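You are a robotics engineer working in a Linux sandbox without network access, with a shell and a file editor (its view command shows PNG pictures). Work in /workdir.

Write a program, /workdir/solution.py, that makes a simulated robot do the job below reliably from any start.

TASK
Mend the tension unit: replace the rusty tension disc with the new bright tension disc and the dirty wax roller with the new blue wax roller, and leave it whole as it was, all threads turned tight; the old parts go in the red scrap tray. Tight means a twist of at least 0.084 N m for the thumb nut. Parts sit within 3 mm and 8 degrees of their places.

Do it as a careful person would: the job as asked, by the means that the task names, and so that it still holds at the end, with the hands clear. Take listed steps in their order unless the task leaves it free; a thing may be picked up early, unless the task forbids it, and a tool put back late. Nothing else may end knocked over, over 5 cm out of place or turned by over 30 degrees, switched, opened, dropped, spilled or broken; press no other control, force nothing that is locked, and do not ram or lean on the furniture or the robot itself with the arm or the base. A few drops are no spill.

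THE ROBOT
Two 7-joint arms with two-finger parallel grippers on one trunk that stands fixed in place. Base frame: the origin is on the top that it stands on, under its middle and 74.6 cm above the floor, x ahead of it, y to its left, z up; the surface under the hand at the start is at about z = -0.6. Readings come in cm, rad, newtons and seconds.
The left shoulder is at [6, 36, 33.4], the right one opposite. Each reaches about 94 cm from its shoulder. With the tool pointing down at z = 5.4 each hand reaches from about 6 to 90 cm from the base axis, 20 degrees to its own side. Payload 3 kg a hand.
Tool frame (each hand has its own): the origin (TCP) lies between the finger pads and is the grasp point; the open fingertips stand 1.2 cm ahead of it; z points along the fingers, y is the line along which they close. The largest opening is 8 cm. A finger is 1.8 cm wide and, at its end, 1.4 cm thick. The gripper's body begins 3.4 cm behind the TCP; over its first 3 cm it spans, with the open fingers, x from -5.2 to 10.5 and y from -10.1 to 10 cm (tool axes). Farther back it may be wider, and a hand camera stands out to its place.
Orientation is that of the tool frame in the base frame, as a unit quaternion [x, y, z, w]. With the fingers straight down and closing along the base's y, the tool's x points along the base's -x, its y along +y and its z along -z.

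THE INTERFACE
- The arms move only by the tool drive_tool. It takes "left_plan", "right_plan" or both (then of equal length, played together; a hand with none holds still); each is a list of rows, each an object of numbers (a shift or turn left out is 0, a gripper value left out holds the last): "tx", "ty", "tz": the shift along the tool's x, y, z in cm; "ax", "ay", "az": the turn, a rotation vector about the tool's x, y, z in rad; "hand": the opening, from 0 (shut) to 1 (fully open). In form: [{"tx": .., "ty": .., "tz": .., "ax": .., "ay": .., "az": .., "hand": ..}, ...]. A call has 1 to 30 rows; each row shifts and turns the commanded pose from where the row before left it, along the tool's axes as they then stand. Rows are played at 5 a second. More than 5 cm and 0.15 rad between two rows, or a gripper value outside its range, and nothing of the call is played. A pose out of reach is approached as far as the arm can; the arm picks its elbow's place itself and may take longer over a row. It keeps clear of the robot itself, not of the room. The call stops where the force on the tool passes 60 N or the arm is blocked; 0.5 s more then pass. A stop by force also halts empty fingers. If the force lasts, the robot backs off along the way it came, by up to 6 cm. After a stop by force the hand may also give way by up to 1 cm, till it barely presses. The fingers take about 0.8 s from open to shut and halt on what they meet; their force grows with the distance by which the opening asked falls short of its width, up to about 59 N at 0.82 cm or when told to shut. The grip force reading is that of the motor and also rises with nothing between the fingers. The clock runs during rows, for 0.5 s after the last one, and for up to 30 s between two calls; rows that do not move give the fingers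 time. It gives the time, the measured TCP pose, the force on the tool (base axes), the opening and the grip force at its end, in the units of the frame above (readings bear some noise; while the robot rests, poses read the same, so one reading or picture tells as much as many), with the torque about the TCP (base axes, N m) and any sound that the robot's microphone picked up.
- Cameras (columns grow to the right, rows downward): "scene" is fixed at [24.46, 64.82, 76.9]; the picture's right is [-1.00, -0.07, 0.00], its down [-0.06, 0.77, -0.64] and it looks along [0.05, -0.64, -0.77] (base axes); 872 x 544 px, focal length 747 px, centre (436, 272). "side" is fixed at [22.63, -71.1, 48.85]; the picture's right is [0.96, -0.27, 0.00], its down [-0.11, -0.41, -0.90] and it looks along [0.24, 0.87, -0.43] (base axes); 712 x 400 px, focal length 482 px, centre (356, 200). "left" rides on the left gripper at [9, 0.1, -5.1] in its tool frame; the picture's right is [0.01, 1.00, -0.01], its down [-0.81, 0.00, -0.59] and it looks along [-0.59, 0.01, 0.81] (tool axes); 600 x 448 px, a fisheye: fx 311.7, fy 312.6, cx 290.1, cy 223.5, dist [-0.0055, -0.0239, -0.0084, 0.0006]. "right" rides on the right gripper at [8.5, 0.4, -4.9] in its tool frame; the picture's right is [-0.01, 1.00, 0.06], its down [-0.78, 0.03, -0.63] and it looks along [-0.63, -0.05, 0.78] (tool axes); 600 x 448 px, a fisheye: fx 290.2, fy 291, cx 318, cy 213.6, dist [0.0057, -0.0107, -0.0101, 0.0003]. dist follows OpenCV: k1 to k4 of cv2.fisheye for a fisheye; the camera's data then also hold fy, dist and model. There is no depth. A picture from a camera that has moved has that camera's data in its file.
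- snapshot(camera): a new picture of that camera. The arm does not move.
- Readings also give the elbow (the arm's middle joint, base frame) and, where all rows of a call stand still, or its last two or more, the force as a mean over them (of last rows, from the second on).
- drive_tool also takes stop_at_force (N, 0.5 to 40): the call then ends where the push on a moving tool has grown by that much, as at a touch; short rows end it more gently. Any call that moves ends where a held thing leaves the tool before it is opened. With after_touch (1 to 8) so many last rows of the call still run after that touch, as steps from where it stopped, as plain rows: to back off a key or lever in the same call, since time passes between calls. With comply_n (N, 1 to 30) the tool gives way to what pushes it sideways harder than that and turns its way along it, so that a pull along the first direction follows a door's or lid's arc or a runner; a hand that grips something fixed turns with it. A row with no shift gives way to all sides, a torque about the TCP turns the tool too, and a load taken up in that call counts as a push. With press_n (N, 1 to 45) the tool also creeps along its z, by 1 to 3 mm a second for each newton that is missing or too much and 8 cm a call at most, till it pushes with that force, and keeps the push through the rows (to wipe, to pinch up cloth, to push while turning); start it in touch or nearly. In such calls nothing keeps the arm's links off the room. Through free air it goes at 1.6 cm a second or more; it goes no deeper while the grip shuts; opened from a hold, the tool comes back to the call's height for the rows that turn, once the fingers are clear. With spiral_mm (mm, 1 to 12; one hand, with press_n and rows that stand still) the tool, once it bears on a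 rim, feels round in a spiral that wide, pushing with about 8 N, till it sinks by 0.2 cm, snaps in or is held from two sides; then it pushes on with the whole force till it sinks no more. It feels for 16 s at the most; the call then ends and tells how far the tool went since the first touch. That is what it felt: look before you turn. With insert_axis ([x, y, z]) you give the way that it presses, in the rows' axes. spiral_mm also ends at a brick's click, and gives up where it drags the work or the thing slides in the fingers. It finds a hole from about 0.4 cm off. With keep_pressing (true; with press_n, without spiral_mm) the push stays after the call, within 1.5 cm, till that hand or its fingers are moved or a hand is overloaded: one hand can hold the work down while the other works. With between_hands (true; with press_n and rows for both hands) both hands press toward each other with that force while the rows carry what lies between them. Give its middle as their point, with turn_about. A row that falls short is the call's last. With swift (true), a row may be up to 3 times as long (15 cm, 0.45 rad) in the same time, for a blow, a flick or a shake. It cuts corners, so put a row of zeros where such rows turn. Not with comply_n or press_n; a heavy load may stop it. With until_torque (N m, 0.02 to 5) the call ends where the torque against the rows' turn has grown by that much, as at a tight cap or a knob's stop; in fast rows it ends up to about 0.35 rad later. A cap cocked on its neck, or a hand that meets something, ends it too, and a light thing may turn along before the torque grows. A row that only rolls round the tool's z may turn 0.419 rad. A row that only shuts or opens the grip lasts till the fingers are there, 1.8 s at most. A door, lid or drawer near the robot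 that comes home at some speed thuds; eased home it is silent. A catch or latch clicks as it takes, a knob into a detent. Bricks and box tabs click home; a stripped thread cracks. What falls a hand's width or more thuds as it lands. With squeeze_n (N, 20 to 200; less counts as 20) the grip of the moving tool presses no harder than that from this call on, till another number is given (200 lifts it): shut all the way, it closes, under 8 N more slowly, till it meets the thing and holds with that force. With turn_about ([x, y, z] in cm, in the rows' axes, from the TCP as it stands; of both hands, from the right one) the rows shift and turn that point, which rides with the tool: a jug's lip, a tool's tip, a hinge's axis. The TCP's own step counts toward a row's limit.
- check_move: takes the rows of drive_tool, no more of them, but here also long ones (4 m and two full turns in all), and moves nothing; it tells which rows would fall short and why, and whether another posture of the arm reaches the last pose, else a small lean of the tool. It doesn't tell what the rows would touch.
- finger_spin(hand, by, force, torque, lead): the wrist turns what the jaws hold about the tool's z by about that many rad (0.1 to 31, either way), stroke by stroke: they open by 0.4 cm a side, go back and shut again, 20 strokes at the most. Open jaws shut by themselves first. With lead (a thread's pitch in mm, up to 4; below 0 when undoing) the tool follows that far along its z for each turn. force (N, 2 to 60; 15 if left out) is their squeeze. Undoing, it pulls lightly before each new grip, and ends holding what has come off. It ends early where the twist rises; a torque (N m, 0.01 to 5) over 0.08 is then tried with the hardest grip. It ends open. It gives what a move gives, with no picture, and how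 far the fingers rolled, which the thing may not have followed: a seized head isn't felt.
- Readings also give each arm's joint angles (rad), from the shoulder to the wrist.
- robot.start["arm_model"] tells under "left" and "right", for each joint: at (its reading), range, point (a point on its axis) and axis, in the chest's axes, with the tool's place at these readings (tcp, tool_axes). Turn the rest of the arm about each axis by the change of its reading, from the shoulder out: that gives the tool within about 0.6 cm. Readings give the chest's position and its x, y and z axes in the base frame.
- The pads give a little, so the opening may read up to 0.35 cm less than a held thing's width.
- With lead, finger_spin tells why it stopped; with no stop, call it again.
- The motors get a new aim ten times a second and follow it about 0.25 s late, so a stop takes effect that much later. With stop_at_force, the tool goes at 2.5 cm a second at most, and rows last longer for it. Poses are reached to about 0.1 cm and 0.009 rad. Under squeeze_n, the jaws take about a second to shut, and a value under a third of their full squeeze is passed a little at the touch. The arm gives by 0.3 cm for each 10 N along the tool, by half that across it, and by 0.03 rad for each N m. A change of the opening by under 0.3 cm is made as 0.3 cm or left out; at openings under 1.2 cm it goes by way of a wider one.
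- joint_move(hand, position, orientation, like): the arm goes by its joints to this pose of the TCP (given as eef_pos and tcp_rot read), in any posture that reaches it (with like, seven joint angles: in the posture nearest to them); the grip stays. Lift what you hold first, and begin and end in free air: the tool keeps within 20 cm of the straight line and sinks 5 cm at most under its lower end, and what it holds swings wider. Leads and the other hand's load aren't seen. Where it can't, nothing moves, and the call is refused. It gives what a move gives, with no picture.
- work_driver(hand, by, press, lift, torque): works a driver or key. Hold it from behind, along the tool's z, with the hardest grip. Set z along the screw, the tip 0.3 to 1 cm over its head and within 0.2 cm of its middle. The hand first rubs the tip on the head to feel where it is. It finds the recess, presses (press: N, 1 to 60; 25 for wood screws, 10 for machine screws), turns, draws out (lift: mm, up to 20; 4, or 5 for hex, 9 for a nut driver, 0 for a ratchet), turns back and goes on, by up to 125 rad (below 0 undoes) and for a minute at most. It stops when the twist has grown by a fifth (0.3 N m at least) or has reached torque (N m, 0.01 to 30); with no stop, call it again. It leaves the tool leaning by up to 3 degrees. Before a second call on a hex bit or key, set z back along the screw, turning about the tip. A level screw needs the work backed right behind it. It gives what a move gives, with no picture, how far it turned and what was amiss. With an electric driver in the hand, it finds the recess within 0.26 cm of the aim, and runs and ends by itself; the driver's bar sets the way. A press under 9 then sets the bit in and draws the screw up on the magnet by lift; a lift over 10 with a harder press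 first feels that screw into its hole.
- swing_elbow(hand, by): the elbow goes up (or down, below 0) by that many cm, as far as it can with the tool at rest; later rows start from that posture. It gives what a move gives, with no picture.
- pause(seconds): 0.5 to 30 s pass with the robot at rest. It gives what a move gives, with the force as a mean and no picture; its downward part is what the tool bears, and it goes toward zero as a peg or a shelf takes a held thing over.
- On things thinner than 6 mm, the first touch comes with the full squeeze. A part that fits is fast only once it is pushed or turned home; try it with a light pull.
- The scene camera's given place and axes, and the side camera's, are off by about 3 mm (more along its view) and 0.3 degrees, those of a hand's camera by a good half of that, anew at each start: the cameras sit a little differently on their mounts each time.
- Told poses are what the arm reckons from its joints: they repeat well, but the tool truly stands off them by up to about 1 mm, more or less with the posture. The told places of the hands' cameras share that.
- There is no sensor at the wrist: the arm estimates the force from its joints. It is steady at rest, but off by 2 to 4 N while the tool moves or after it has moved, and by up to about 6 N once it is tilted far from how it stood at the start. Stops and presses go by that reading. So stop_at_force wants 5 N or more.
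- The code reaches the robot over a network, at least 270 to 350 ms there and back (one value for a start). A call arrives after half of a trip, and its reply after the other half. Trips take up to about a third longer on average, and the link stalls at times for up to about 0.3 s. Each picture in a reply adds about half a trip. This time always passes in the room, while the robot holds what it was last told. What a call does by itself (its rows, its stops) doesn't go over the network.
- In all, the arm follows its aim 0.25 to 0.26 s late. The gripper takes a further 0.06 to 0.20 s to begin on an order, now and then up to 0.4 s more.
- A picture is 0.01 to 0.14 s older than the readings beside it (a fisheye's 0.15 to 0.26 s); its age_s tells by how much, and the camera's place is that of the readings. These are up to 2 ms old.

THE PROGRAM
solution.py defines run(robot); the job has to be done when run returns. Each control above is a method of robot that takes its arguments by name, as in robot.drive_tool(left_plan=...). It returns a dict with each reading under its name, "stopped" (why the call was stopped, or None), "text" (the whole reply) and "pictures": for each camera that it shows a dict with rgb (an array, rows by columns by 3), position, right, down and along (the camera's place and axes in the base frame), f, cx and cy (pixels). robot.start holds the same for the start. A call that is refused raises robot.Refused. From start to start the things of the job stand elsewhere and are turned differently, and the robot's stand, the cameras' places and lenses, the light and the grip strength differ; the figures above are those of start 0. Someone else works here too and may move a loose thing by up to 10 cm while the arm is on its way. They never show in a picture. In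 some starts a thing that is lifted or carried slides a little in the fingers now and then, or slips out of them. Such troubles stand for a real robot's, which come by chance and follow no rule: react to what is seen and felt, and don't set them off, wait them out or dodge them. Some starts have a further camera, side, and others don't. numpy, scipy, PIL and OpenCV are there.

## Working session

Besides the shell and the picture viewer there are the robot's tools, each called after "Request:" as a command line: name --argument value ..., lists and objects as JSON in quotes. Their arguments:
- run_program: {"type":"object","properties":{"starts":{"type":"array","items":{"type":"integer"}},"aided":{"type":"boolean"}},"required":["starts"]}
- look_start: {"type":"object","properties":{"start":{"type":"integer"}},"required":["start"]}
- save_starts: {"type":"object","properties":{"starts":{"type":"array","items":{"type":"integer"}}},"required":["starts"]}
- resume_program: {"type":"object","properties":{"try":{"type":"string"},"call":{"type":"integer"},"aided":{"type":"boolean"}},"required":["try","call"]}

Start 0 reads:
time_s: 0.0
left_eef_pos: [49.28, 36.17, 31.2]
left_tcp_rot: [0.0, 1.0, 0.0, 0.0]
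left_wrist_force: [0.0, 0.0, 0.0]
left_ft_torque: [0.0, 0.0, 0.0]
left_gripper_width: 8.0
left_grasp_force: 0.1
left_joint angles: [-0.019, -0.323, 0.016, 2.471, 0.005, 0.993, -0.009]
left_elbow: [3.8, 35.79, 65.99]
right_eef_pos: [67.02, -2.49, 31.56]
right_tcp_rot: [0.0, 1.0, 0.0, 0.0]
right_wrist_force: [0.0, 0.0, 0.0]
right_ft_torque: [0.0, 0.0, 0.0]
right_gripper_width: 8.0
right_grasp_force: 0.1
right_joint angles: [0.44, 0.48, 0.079, 1.44, -0.038, 1.222, 0.524]
right_elbow: [25.49, -26.11, 57.6]
chest position: [0.01, 0.01, 33.39]
chest axes: [[1.0, -0.0001, 0.0], [0.0001, 1.0, 0.0], [0.0, 0.0, 1.0]]
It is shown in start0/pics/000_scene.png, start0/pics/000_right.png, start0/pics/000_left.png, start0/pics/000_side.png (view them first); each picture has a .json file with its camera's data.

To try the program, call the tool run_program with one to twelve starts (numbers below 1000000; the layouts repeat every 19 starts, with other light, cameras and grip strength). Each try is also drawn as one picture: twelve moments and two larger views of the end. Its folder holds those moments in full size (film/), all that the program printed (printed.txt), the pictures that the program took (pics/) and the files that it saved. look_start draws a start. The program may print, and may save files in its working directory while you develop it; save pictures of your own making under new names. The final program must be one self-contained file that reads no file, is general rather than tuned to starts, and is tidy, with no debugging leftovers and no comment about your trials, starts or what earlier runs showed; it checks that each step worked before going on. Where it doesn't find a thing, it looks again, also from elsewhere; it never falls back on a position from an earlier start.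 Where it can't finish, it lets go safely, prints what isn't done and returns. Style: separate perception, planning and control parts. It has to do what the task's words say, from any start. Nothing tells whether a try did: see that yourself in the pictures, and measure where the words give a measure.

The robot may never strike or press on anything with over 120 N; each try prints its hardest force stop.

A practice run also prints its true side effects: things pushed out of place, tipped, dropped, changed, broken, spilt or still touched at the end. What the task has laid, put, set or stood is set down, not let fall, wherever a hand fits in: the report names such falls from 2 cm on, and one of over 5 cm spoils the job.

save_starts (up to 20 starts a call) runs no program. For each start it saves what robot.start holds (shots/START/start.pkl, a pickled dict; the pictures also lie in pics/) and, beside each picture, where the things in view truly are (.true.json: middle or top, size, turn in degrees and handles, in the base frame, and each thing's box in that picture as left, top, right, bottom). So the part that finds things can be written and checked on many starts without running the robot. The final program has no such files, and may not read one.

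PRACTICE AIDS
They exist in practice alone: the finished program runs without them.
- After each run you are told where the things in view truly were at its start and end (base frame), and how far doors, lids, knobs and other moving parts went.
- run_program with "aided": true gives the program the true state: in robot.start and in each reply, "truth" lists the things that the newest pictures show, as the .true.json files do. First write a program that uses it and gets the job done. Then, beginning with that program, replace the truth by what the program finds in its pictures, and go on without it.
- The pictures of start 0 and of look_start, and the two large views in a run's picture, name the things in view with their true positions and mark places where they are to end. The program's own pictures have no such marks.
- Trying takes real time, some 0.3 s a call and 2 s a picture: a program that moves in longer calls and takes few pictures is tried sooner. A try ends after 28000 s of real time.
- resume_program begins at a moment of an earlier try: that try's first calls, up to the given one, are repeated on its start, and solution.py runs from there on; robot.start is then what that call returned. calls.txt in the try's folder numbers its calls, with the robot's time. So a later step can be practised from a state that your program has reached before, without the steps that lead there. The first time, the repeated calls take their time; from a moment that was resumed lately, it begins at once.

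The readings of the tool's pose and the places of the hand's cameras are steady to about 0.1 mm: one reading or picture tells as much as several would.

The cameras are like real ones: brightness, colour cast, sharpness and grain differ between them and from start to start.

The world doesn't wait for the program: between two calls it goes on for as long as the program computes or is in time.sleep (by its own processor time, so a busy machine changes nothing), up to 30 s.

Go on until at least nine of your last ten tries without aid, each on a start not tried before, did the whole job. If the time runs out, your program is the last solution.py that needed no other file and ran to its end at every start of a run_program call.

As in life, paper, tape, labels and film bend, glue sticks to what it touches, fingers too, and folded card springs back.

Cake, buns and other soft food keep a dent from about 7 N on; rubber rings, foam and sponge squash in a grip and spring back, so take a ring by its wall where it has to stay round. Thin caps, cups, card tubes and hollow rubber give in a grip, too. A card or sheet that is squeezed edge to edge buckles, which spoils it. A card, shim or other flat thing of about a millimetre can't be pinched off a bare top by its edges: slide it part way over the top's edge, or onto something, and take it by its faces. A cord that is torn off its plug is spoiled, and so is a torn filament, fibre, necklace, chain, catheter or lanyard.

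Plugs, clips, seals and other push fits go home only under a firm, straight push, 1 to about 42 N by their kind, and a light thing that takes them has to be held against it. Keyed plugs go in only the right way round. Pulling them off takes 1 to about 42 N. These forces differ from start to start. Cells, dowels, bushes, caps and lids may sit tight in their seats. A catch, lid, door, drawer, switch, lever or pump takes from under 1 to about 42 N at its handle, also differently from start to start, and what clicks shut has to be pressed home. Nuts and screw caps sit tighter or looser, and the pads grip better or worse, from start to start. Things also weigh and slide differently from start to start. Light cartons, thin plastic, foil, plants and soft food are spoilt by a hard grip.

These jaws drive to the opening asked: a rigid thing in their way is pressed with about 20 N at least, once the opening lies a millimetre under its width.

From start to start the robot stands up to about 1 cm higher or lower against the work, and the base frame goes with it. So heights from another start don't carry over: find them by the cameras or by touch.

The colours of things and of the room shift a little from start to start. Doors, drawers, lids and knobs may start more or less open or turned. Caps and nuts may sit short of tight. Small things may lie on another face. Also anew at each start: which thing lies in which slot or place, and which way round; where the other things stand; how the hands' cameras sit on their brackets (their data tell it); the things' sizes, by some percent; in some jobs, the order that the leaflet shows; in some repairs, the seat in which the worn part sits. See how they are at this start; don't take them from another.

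```bash
cd /workdir && ls -laR . | head -50 && cat start0/pics/*.json | head -150; nproc; free -g; python3 -c "import cv2, scipy, numpy; print(cv2.__version__, scipy.__version__, numpy.__version__)"; pip list 2>/dev/null
```

```text
.:
total 16
drwxr-xr-x  4 agent agent 4096 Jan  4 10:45 .
drwxr-xr-x 22 root  root  4096 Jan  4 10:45 ..
drwxr-xr-x  2 agent agent 4096 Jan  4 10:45 pics
drwxr-xr-x  3 agent agent 4096 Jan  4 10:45 start0

./pics:
total 8
drwxr-xr-x 2 agent agent 4096 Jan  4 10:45 .
drwxr-xr-x 4 agent agent 4096 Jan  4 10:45 ..

./start0:
total 12
drwxr-xr-x 3 agent agent 4096 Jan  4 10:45 .
drwxr-xr-x 4 agent agent 4096 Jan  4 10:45 ..
drwxr-xr-x 2 agent agent 4096 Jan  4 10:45 pics

./start0/pics:
total 1744
drwxr-xr-x 2 agent agent   4096 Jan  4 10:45 .
drwxr-xr-x 3 agent agent   4096 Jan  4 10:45 ..
-rw-r--r-- 1 agent agent    273 Jan  1  1970 000_left.json
-rw-r--r-- 1 agent agent 340627 Jan  1  1970 000_left.png
-rw-r--r-- 1 agent agent    273 Jan  1  1970 000_right.json
-rw-r--r-- 1 agent agent 383816 Jan  1  1970 000_right.png
-rw-r--r-- 1 agent agent    195 Jan  1  1970 000_scene.json
-rw-r--r-- 1 agent agent 569027 Jan  1  1970 000_scene.png
-rw-r--r-- 1 agent agent    195 Jan  1  1970 000_side.json
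-rw-r--r-- 1 agent agent 462237 Jan  1  1970 000_side.png
{"position": [40.42, 36.36, 36.2], "right": [-0.0069, 0.9999, 0.0126], "down": [0.8067, -0.0019, 0.5909], "along": [0.5909, 0.0143, -0.8067], "f": 311.7, "cx": 290.1, "cy": 223.5, "fy": 312.6, "dist": [-0.0055, -0.0239, -0.0084, 0.0006], "model": "fisheye", "age_s": 0.192}{"position": [58.61, -2.12, 36.45], "right": [0.0134, 0.9983, -0.0576], "down": [0.7799, 0.0256, 0.6255], "along": [0.6258, -0.0533, -0.7781], "f": 290.2, "cx": 318.0, "cy": 213.6, "fy": 291.0, "dist": [0.0057, -0.0107, -0.0101, 0.0003], "model": "fisheye", "age_s": 0.192}{"position": [24.46, 64.82, 76.9], "right": [-0.9972, -0.0748, 0.0], "down": [-0.0577, 0.7688, -0.6369], "along": [0.0477, -0.6352, -0.7709], "f": 747.3, "cx": 436.0, "cy": 272.0, "age_s": 0.119}{"position": [22.63, -71.1, 48.85], "right": [0.9638, -0.2666, 0.0], "down": [-0.1144, -0.4137, -0.9032], "along": [0.2408, 0.8705, -0.4293], "f": 482.3, "cx": 356.0, "cy": 200.0, "age_s": 0.122}2
               total        used        free      shared  buff/cache   available
Mem:               3           0           3           0           0           3
Swap:              0           0           0
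4.12.0 1.16.1 2.3.5
```

View /workdir/start0/pics/000_scene.png

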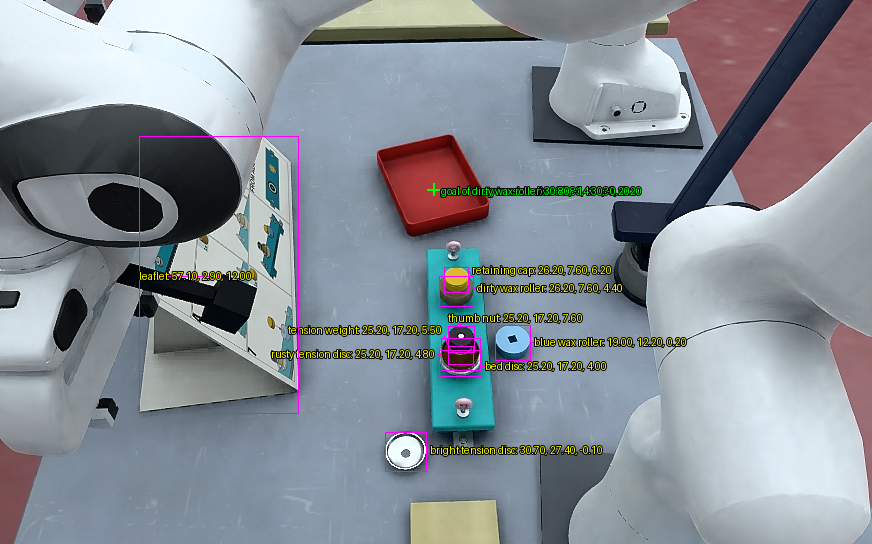

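View /workdir/start0/pics/000_right.png

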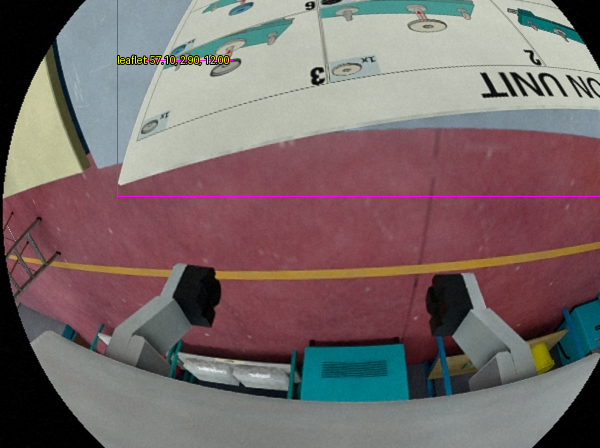

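View /workdir/start0/pics/000_left.png

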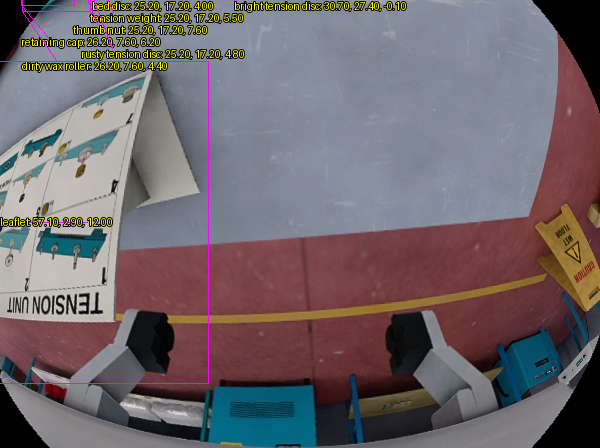

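View /workdir/start0/pics/000_side.png

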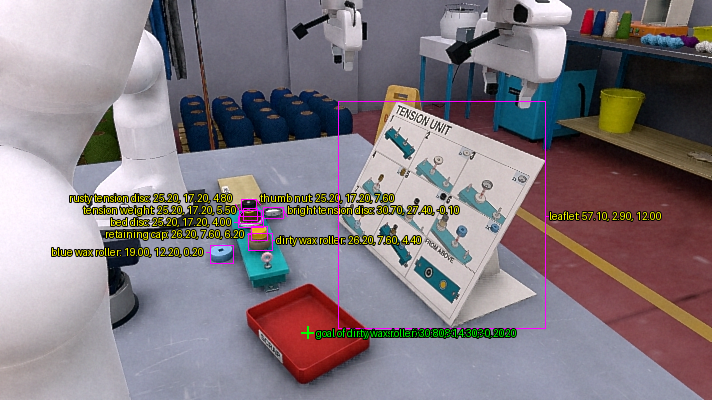

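Request:
save_starts --starts '[0,1,2,3,4,5,6,7,8,9,10,11,12,13,14,15,16,17,18,19]'

```text
shots/0: start.pkl, pics/000_scene.true.json, pics/000_right.true.json, pics/000_left.true.json, pics/000_side.true.json
shots/1: start.pkl, pics/000_scene.true.json, pics/000_right.true.json, pics/000_left.true.json, pics/000_side.true.json
shots/2: start.pkl, pics/000_scene.true.json, pics/000_right.true.json, pics/000_left.true.json, pics/000_side.true.json
shots/3: start.pkl, pics/000_scene.true.json, pics/000_right.true.json, pics/000_left.true.json, pics/000_side.true.json
shots/4: start.pkl, pics/000_scene.true.json, pics/000_right.true.json, pics/000_left.true.json, pics/000_side.true.json
shots/5: start.pkl, pics/000_scene.true.json, pics/000_right.true.json, pics/000_left.true.json, pics/000_side.true.json
shots/6: start.pkl, pics/000_scene.true.json, pics/000_right.true.json, pics/000_left.true.json, pics/000_side.true.json
shots/7: start.pkl, pics/000_scene.true.json, pics/000_right.true.json, pics/000_left.true.json, pics/000_side.true.json
shots/8: start.pkl, pics/000_scene.true.json, pics/000_right.true.json, pics/000_left.true.json, pics/000_side.true.json
shots/9: start.pkl, pics/000_scene.true.json, pics/000_right.true.json, pics/000_left.true.json, pics/000_side.true.json
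shots/10: start.pkl, pics/000_scene.true.json, pics/000_right.true.json, pics/000_left.true.json, pics/000_side.true.json
shots/11: start.pkl, pics/000_scene.true.json, pics/000_right.true.json, pics/000_left.true.json, pics/000_side.true.json
shots/12: start.pkl, pics/000_scene.true.json, pics/000_right.true.json, pics/000_left.true.json, pics/000_side.true.json
shots/13: start.pkl, pics/000_scene.true.json, pics/000_right.true.json, pics/000_left.true.json, pics/000_side.true.json
shots/14: start.pkl, pics/000_scene.true.json, pics/000_right.true.json, pics/000_left.true.json, pics/000_side.true.json
shots/15: start.pkl, pics/000_scene.true.json, pics/000_right.true.json, pics/000_left.true.json, pics/000_side.true.json
shots/16: start.pkl, pics/000_scene.true.json, pics/000_right.true.json, pics/000_left.true.json, pics/000_side.true.json
shots/17: start.pkl, pics/000_scene.true.json, pics/000_right.true.json, pics/000_left.true.json, pics/000_side.true.json
shots/18: start.pkl, pics/000_scene.true.json, pics/000_right.true.json, pics/000_left.true.json, pics/000_side.true.json
shots/19: start.pkl, pics/000_scene.true.json, pics/000_right.true.json, pics/000_left.true.json, pics/000_side.true.json
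```

View /workdir/shots/0/pics/000_scene.png

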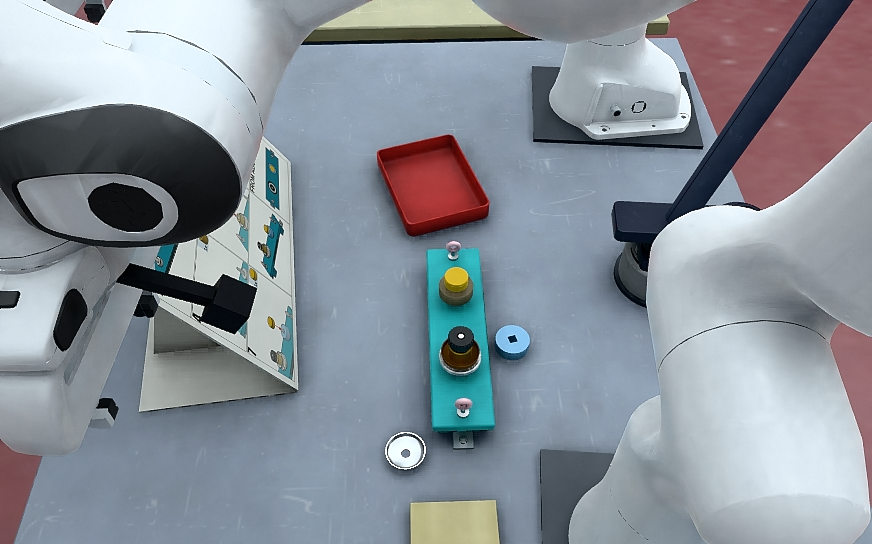

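```bash
cd /workdir && mkdir -p v && python3 -c "
import json,pickle
import numpy as np
from PIL import Image
for s in range(20):
    T={}
    for c in ['scene','side','left','right']:
        for t in json.load(open(f'shots/{s}/pics/000_{c}.true.json'))['things']:
            T.setdefault(t['name'],t)
    d=pickle.load(open(f'shots/{s}/start.pkl','rb'))
    print(s, d['left_eef_pos'], d['right_eef_pos'], d['pictures']['scene']['position'], list(d['pictures']))
    print('   ', ' | '.join(f\"{n.split()[0]} {t.get('centre',t.get('top'))} {t['size'][0]}x{t['size'][-1]} y{t['yaw']:.0f}\"+(f' T{t[\"tilt\"]}' if t.get('tilt') else '') for n,t in sorted(T.items())))
for k in range(2):
    im=Image.new('RGB',(3*654,3*408 if k==0 else 4*408))
    for i,s in enumerate(range(1,10) if k==0 else range(10,20)):
        im.paste(Image.open(f'shots/{s}/pics/000_scene.png').resize((654,408)),((i%3)*654,(i//3)*408))
    im.save(f'v/m{k}.png')
"
```

```text
0 [49.28, 36.17, 31.2] [67.02, -2.49, 31.56] [24.46 64.82 76.9 ] ['scene', 'right', 'left', 'side']
    bed [25.2, 17.2, 4.0] 4.8x0.7 y-84 | blue [19.0, 12.2, 0.2] 4.2x1.5 y-160 | bright [30.7, 27.4, -0.1] 4.4x1.0 y121 | dirty [26.2, 7.6, 4.4] 4.2x1.5 y-84 | leaflet [57.1, 2.9, 12.0] 39.9x25.2 y-78 | retaining [26.2, 7.6, 6.2] 2.9x1.3 y-84 | rusty [25.2, 17.2, 4.8] 4.4x1.0 y-84 | scrap [30.8, -14.3, -0.2] 15.6x11.6 y-67 | tension [25.2, 17.2, 5.5] 2.7x2.0 y-84 | thumb [25.2, 17.2, 7.6] 2.8x1.2 y-84
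1 [49.76, 45.14, 28.21] [61.99, -6.1, 35.95] [-7.79 80.54 62.21] ['scene', 'right', 'left', 'side']
    bed [38.3, 23.3, 4.6] 4.9x0.7 y-91 | blue [49.0, 31.4, 0.7] 4.3x1.6 y-109 | bright [43.5, 51.9, 1.6] 4.5x1.0 y39 | dirty [38.2, 13.6, 5.0] 4.3x1.6 y-91 | leaflet [67.7, 27.4, 14.2] 45.1x28.5 y-84 | red [40.8, -10.7, 1.5] 16.8x3.1 y-84 | retaining [38.2, 13.6, 6.8] 2.9x1.4 y-91 | rusty [38.3, 23.3, 5.4] 4.5x1.0 y-91 | scrap [40.8, -10.7, 0.4] 16.2x12.2 y-84 | tension [38.3, 23.3, 6.1] 2.7x2.1 y-91 | thumb [38.3, 23.3, 8.3] 2.8x1.2 y-91
2 [59.98, 23.5, 31.01] [47.61, -24.74, 34.68] [  8.09 -60.82  74.05] ['scene', 'right', 'left', 'side']
    bed [34.4, 9.9, 4.5] 4.9x0.7 y-92 | blue [28.0, 5.6, 0.7] 4.3x1.6 y-132 | bright [50.8, 34.9, 0.4] 4.5x1.0 y107 | dirty [34.1, 0.0, 5.0] 4.3x1.6 y-92 | leaflet [60.0, -8.3, 14.1] 45.0x28.4 y-84 | red [32.8, -24.7, 1.3] 16.3x2.9 y-86 | retaining [34.1, 0.0, 6.8] 3.0x1.4 y-92 | rusty [34.4, 9.9, 5.4] 4.5x1.0 y-92 | scrap [32.8, -24.7, 0.2] 15.7x12.5 y-86 | tension [34.4, 9.9, 6.1] 2.8x2.1 y-92 | thumb [34.4, 9.9, 8.2] 2.8x1.2 y-92
3 [53.32, 27.33, 35.5] [62.32, -21.0, 28.07] [19.85 69.   69.03] ['scene', 'right', 'left', 'side']
    bed [36.0, 13.1, 4.1] 4.6x0.6 y-91 | blue [46.5, 8.3, 0.5] 4.1x1.5 y-151 | bright [17.5, 26.6, 0.2] 4.3x0.9 y-59 | dirty [35.8, 3.9, 4.6] 4.1x1.5 y-91 | leaflet [63.4, 1.4, 12.7] 40.9x25.9 y-91 | red [36.4, -20.0, 1.4] 15.8x3.2 y-79 | retaining [35.8, 3.9, 6.3] 2.8x1.3 y-91 | rusty [36.0, 13.1, 4.9] 4.3x0.9 y-91 | scrap [36.4, -20.0, 0.2] 15.3x13.1 y-79 | tension [36.0, 13.1, 5.6] 2.6x1.9 y-91 | thumb [36.0, 13.1, 7.6] 2.7x1.1 y-91
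4 [49.65, 45.6, 30.71] [52.22, -6.97, 29.01] [  0.72 -26.92  93.13] ['scene', 'right', 'left', 'side']
    bed [36.4, 18.9, 4.0] 5.0x0.7 y-97 | blue [42.8, 21.1, 0.1] 4.4x1.6 y70 | bright [41.6, 50.1, 1.0] 4.6x1.0 y-149 | dirty [35.3, 8.9, 4.5] 4.4x1.6 y-97 | leaflet [60.4, 20.1, 12.5] 41.8x26.4 y-93 | red [36.3, -14.8, 0.9] 17.7x3.2 y-105 | retaining [35.3, 8.9, 6.3] 3.0x1.4 y-97 | rusty [36.4, 18.9, 4.9] 4.6x1.0 y-97 | scrap [36.3, -14.8, -0.3] 17.0x13.3 y-105 | tension [36.4, 18.9, 5.6] 2.8x2.1 y-97 | thumb [36.4, 18.9, 7.8] 2.9x1.2 y-97
5 [52.47, 44.68, 34.43] [52.71, -11.17, 37.11] [ 12.92 -59.39  74.52] ['scene', 'right', 'left', 'side']
    bed [34.9, 16.1, 3.6] 4.8x0.7 y-89 | blue [46.3, 40.3, -0.2] 4.2x1.5 y166 | bright [33.6, 31.0, 0.4] 4.4x1.0 y47 T30 | dirty [35.1, 6.4, 4.1] 4.2x1.5 y-89 | leaflet [61.7, 4.7, 13.3] 45.2x28.5 y-77 | red [38.2, -19.4, 0.5] 15.9x3.0 y-76 | retaining [35.1, 6.4, 5.9] 2.9x1.3 y-89 | rusty [34.9, 16.1, 4.5] 4.4x1.0 y-89 | scrap [38.2, -19.4, -0.5] 15.3x12.3 y-76 | tension [34.9, 16.1, 5.2] 2.7x2.0 y-89 | thumb [34.9, 16.1, 7.3] 2.8x1.2 y-89
6 [46.18, 43.57, 32.44] [56.21, -1.89, 35.9] [110.11   9.86  73.05] ['scene', 'right', 'left', 'side']
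    bed [40.0, 19.8, 3.6] 4.8x0.7 y-96 | blue [47.9, 52.3, 0.9] 4.2x1.5 y-160 T35 | bright [27.7, 23.7, -0.5] 4.4x1.0 y153 | dirty [39.0, 10.2, 4.1] 4.2x1.5 y-96 | leaflet [63.3, 6.0, 12.3] 41.8x26.4 y-82 | red [37.3, -16.5, 0.5] 15.7x2.8 y-83 | retaining [39.0, 10.2, 5.9] 2.9x1.3 y-96 | rusty [40.0, 19.8, 4.4] 4.4x1.0 y-96 | scrap [37.3, -16.5, -0.6] 15.2x12.1 y-83 | tension [40.0, 19.8, 5.2] 2.7x2.0 y-96 | thumb [40.0, 19.8, 7.3] 2.8x1.2 y-96
7 [48.98, 42.93, 35.82] [48.05, -7.31, 37.11] [16.55 82.76 76.36] ['scene', 'right', 'left', 'side']
    bed [34.4, 17.4, 4.5] 5.0x0.7 y-95 | blue [32.2, 48.9, 1.2] 4.4x1.6 y-89 T18 | bright [24.4, 18.5, 0.3] 4.6x1.0 y12 | dirty [33.5, 7.5, 5.0] 4.4x1.6 y-95 | leaflet [58.0, 3.5, 12.7] 40.8x25.8 y-101 | red [33.0, -18.8, 1.4] 18.2x3.1 y-114 | retaining [33.5, 7.5, 6.8] 3.0x1.4 y-95 | rusty [34.4, 17.4, 5.4] 4.6x1.0 y-95 | scrap [33.0, -18.8, 0.2] 17.6x13.1 y-114 | tension [34.4, 17.4, 6.1] 2.8x2.1 y-95 | thumb [34.4, 17.4, 8.3] 2.9x1.2 y-95
8 [55.41, 38.09, 28.66] [66.57, -15.06, 32.77] [34.3  68.38 79.82] ['scene', 'right', 'left', 'side']
    bed [36.6, 15.6, 4.4] 5.0x0.7 y-88 | blue [47.1, 41.2, 0.5] 4.4x1.6 y92 | bright [22.8, 29.9, 0.2] 4.6x1.0 y-154 | dirty [37.0, 5.7, 4.8] 4.4x1.6 y-88 | leaflet [63.7, 8.6, 14.0] 45.4x28.7 y-73 | red [38.1, -17.7, 1.1] 16.3x2.8 y-95 | retaining [37.0, 5.7, 6.7] 3.0x1.4 y-88 | rusty [36.6, 15.6, 5.2] 4.6x1.0 y-88 | scrap [38.1, -17.7, 0.0] 15.7x11.7 y-95 | tension [36.6, 15.6, 6.0] 2.8x2.1 y-88 | thumb [36.6, 15.6, 8.1] 2.9x1.2 y-88
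9 [54.46, 23.34, 33.61] [54.9, -16.28, 27.37] [ 15.88 -68.9   64.02] ['scene', 'right', 'left', 'side']
    bed [35.0, 10.4, 4.2] 4.8x0.7 y-89 | blue [43.0, 21.5, 0.4] 4.2x1.5 y102 | bright [48.9, 32.5, 0.1] 4.4x1.0 y13 | dirty [35.2, 0.8, 4.6] 4.2x1.5 y-89 | leaflet [66.5, -3.9, 11.8] 38.8x24.5 y-87 | red [37.6, -22.1, 1.2] 16.9x3.1 y-75 | retaining [35.2, 0.8, 6.4] 2.9x1.4 y-89 | rusty [35.0, 10.4, 5.0] 4.4x1.0 y-89 | scrap [37.6, -22.1, 0.0] 16.3x12.3 y-75 | tension [35.0, 10.4, 5.7] 2.7x2.0 y-89 | thumb [35.0, 10.4, 7.8] 2.8x1.2 y-89
10 [43.01, 35.83, 34.72] [57.41, -3.41, 35.15] [ 16.89 -57.61  71.56] ['scene', 'right', 'left', 'side']
    bed [25.9, 17.3, 3.7] 4.7x0.7 y-85 | blue [35.4, 39.4, -0.1] 4.2x1.5 y175 | bright [42.1, 49.7, -0.4] 4.3x0.9 y-161 | dirty [26.8, 7.9, 4.1] 4.2x1.5 y-85 | leaflet [55.4, 14.3, 12.1] 41.0x25.9 y-80 | retaining [26.8, 7.9, 5.8] 2.8x1.3 y-85 | rusty [25.9, 17.3, 4.5] 4.3x0.9 y-85 | scrap [28.5, -15.7, -0.4] 16.3x12.9 y-86 | tension [25.9, 17.3, 5.2] 2.6x2.0 y-85 | thumb [25.9, 17.3, 7.2] 2.7x1.1 y-85
11 [45.42, 42.1, 34.38] [56.34, -9.72, 35.48] [ -9.46 104.4   79.15] ['scene', 'right', 'left', 'side']
    bed [31.1, 18.7, 4.2] 4.8x0.7 y-91 | blue [31.7, 39.8, 1.6] 4.2x1.5 y-9 | bright [21.3, 24.2, 0.2] 4.4x1.0 y24 | dirty [30.9, 9.1, 4.7] 4.2x1.5 y-91 | leaflet [57.3, 15.5, 13.8] 44.9x28.3 y-103 | red [31.0, -17.3, 1.1] 17.5x2.9 y-109 | retaining [30.9, 9.1, 6.5] 2.9x1.3 y-91 | rusty [31.1, 18.7, 5.1] 4.4x1.0 y-91 | scrap [31.0, -17.3, 0.1] 16.8x12.8 y-109 | tension [31.1, 18.7, 5.8] 2.7x2.0 y-91 | thumb [31.1, 18.7, 7.9] 2.8x1.2 y-91
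12 [56.16, 21.02, 33.46] [62.06, -27.31, 35.81] [ 34.75 -65.06  80.95] ['scene', 'right', 'left', 'side']
    bed [35.4, 5.3, 4.2] 4.9x0.7 y-91 | blue [44.1, -2.6, 0.3] 4.3x1.6 y154 | bright [52.0, 15.1, 0.0] 4.5x1.0 y-156 | dirty [35.2, -4.5, 4.6] 4.3x1.6 y-91 | leaflet [68.7, 0.5, 13.6] 44.6x28.2 y-89 | red [37.6, -29.5, 1.0] 17.1x3.0 y-78 | retaining [35.2, -4.5, 6.4] 2.9x1.4 y-91 | rusty [35.4, 5.3, 5.0] 4.5x1.0 y-91 | scrap [37.6, -29.5, -0.1] 16.5x11.9 y-78 | tension [35.4, 5.3, 5.7] 2.7x2.1 y-91 | thumb [35.4, 5.3, 7.8] 2.8x1.2 y-91
13 [56.18, 36.9, 30.96] [61.71, -5.91, 30.48] [ 54.36 -48.59  78.79] ['scene', 'right', 'left', 'side']
    bed [39.4, 19.4, 4.2] 4.9x0.7 y-95 | blue [44.6, 38.2, 1.6] 4.3x1.6 y-143 | bright [31.5, 6.3, 0.1] 4.5x1.0 y133 | dirty [38.5, 9.7, 4.7] 4.3x1.6 y-95 | leaflet [63.3, 3.3, 14.0] 45.5x28.7 y-95 | red [37.6, -15.5, 1.1] 16.4x2.9 y-101 | retaining [38.5, 9.7, 6.5] 2.9x1.4 y-95 | rusty [39.4, 19.4, 5.1] 4.5x1.0 y-95 | scrap [37.6, -15.5, 0.0] 15.8x11.9 y-101 | tension [39.4, 19.4, 5.8] 2.7x2.0 y-95 | thumb [39.4, 19.4, 7.9] 2.8x1.2 y-95
14 [48.57, 46.51, 27.6] [58.07, -7.39, 35.04] [-11.73  73.18  81.68] ['scene', 'right', 'left', 'side']
    bed [32.5, 19.6, 4.3] 4.7x0.7 y-86 | blue [40.0, 35.8, 0.6] 4.1x1.5 y52 | bright [27.0, 58.9, 0.3] 4.3x0.9 y36 | dirty [33.1, 10.3, 4.8] 4.1x1.5 y-86 | leaflet [60.3, 25.0, 13.2] 42.3x26.7 y-73 | red [36.7, -16.4, 1.3] 16.8x2.9 y-88 | retaining [33.1, 10.3, 6.5] 2.8x1.3 y-86 | rusty [32.5, 19.6, 5.1] 4.3x0.9 y-86 | scrap [36.7, -16.4, 0.3] 16.2x13.1 y-88 | tension [32.5, 19.6, 5.8] 2.6x2.0 y-86 | thumb [32.5, 19.6, 7.9] 2.7x1.1 y-86
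15 [47.9, 40.31, 29.08] [48.45, -2.5, 28.46] [118.71  25.09  97.8 ] ['scene', 'right', 'left', 'side']
    bed [27.9, 17.2, 4.5] 4.9x0.7 y-86 | blue [25.7, 41.3, 1.8] 4.3x1.6 y-141 | bright [37.4, 22.3, 0.3] 4.5x1.0 y-129 | dirty [28.6, 7.4, 4.9] 4.3x1.6 y-86 | leaflet [57.9, 13.1, 13.6] 43.5x27.5 y-81 | red [33.2, -16.0, 1.3] 16.6x3.0 y-95 | retaining [28.6, 7.4, 6.8] 3.0x1.4 y-86 | rusty [27.9, 17.2, 5.3] 4.5x1.0 y-86 | scrap [33.2, -16.0, 0.2] 16.1x11.7 y-95 | tension [27.9, 17.2, 6.1] 2.8x2.1 y-86 | thumb [27.9, 17.2, 8.2] 2.8x1.2 y-86
16 [55.77, 32.9, 29.05] [63.2, -27.02, 29.42] [10.28 74.79 63.72] ['scene', 'right', 'left', 'side']
    bed [36.9, 10.9, 4.5] 4.8x0.7 y-86 | blue [27.3, 14.9, 0.7] 4.3x1.5 y-157 | bright [40.5, 37.3, 1.6] 4.4x1.0 y-12 | dirty [37.5, 1.2, 4.9] 4.3x1.5 y-86 | leaflet [59.2, 11.3, 12.9] 41.3x26.1 y-90 | red [39.0, -22.9, 1.4] 15.8x3.0 y-91 | retaining [37.5, 1.2, 6.7] 2.9x1.4 y-86 | rusty [36.9, 10.9, 5.3] 4.4x1.0 y-86 | scrap [39.0, -22.9, 0.3] 15.2x12.0 y-91 | tension [36.9, 10.9, 6.0] 2.7x2.0 y-86 | thumb [36.9, 10.9, 8.1] 2.8x1.2 y-86
17 [51.08, 34.03, 36.95] [56.2, -15.63, 27.86] [15.87 59.81 79.8 ] ['scene', 'right', 'left', 'side']
    bed [35.2, 15.2, 4.2] 4.9x0.7 y-94 | blue [29.4, 22.0, 0.4] 4.3x1.6 y-47 | bright [44.8, 2.7, 0.1] 4.5x1.0 y-168 | dirty [34.4, 5.5, 4.7] 4.3x1.6 y-94 | leaflet [67.1, 6.1, 12.8] 41.7x26.4 y-97 | red [35.0, -19.7, 1.0] 16.7x2.8 y-87 | retaining [34.4, 5.5, 6.5] 2.9x1.4 y-94 | rusty [35.2, 15.2, 5.1] 4.5x1.0 y-94 | scrap [35.0, -19.7, 0.0] 16.1x12.9 y-87 | tension [35.2, 15.2, 5.8] 2.7x2.0 y-94 | thumb [35.2, 15.2, 7.9] 2.8x1.2 y-94
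18 [50.23, 44.57, 28.21] [59.12, -13.92, 34.64] [ 41.91 -54.01  77.48] ['scene', 'right', 'left', 'side']
    bed [33.2, 16.5, 4.2] 4.8x0.7 y-88 | blue [34.5, 43.1, 1.6] 4.2x1.5 y156 | bright [36.4, 37.1, 1.3] 4.4x1.0 y143 | dirty [33.5, 6.9, 4.6] 4.2x1.5 y-88 | leaflet [59.4, 18.0, 12.6] 41.2x26.0 y-73 | red [38.3, -15.6, 1.2] 17.9x3.2 y-98 | retaining [33.5, 6.9, 6.4] 2.9x1.3 y-88 | rusty [33.2, 16.5, 5.0] 4.4x1.0 y-88 | scrap [38.3, -15.6, 0.1] 17.3x11.5 y-98 | tension [33.2, 16.5, 5.7] 2.7x2.0 y-88 | thumb [33.2, 16.5, 7.8] 2.8x1.2 y-88
19 [49.47, 45.44, 32.21] [68.39, -12.99, 30.15] [-9.38 -1.8  89.86] ['scene', 'right', 'left', 'side']
    bed [25.2, 17.2, 4.0] 4.8x0.7 y-84 | blue [19.0, 12.2, 0.2] 4.2x1.5 y-160 | bright [30.7, 27.4, -0.1] 4.4x1.0 y121 | dirty [26.2, 7.6, 4.4] 4.2x1.5 y-84 | leaflet [57.1, 2.9, 12.0] 39.9x25.2 y-78 | retaining [26.2, 7.6, 6.2] 2.9x1.3 y-84 | rusty [25.2, 17.2, 4.8] 4.4x1.0 y-84 | scrap [30.8, -14.3, -0.2] 15.6x11.6 y-67 | tension [25.2, 17.2, 5.5] 2.7x2.0 y-84 | thumb [25.2, 17.2, 7.6] 2.8x1.2 y-84
```

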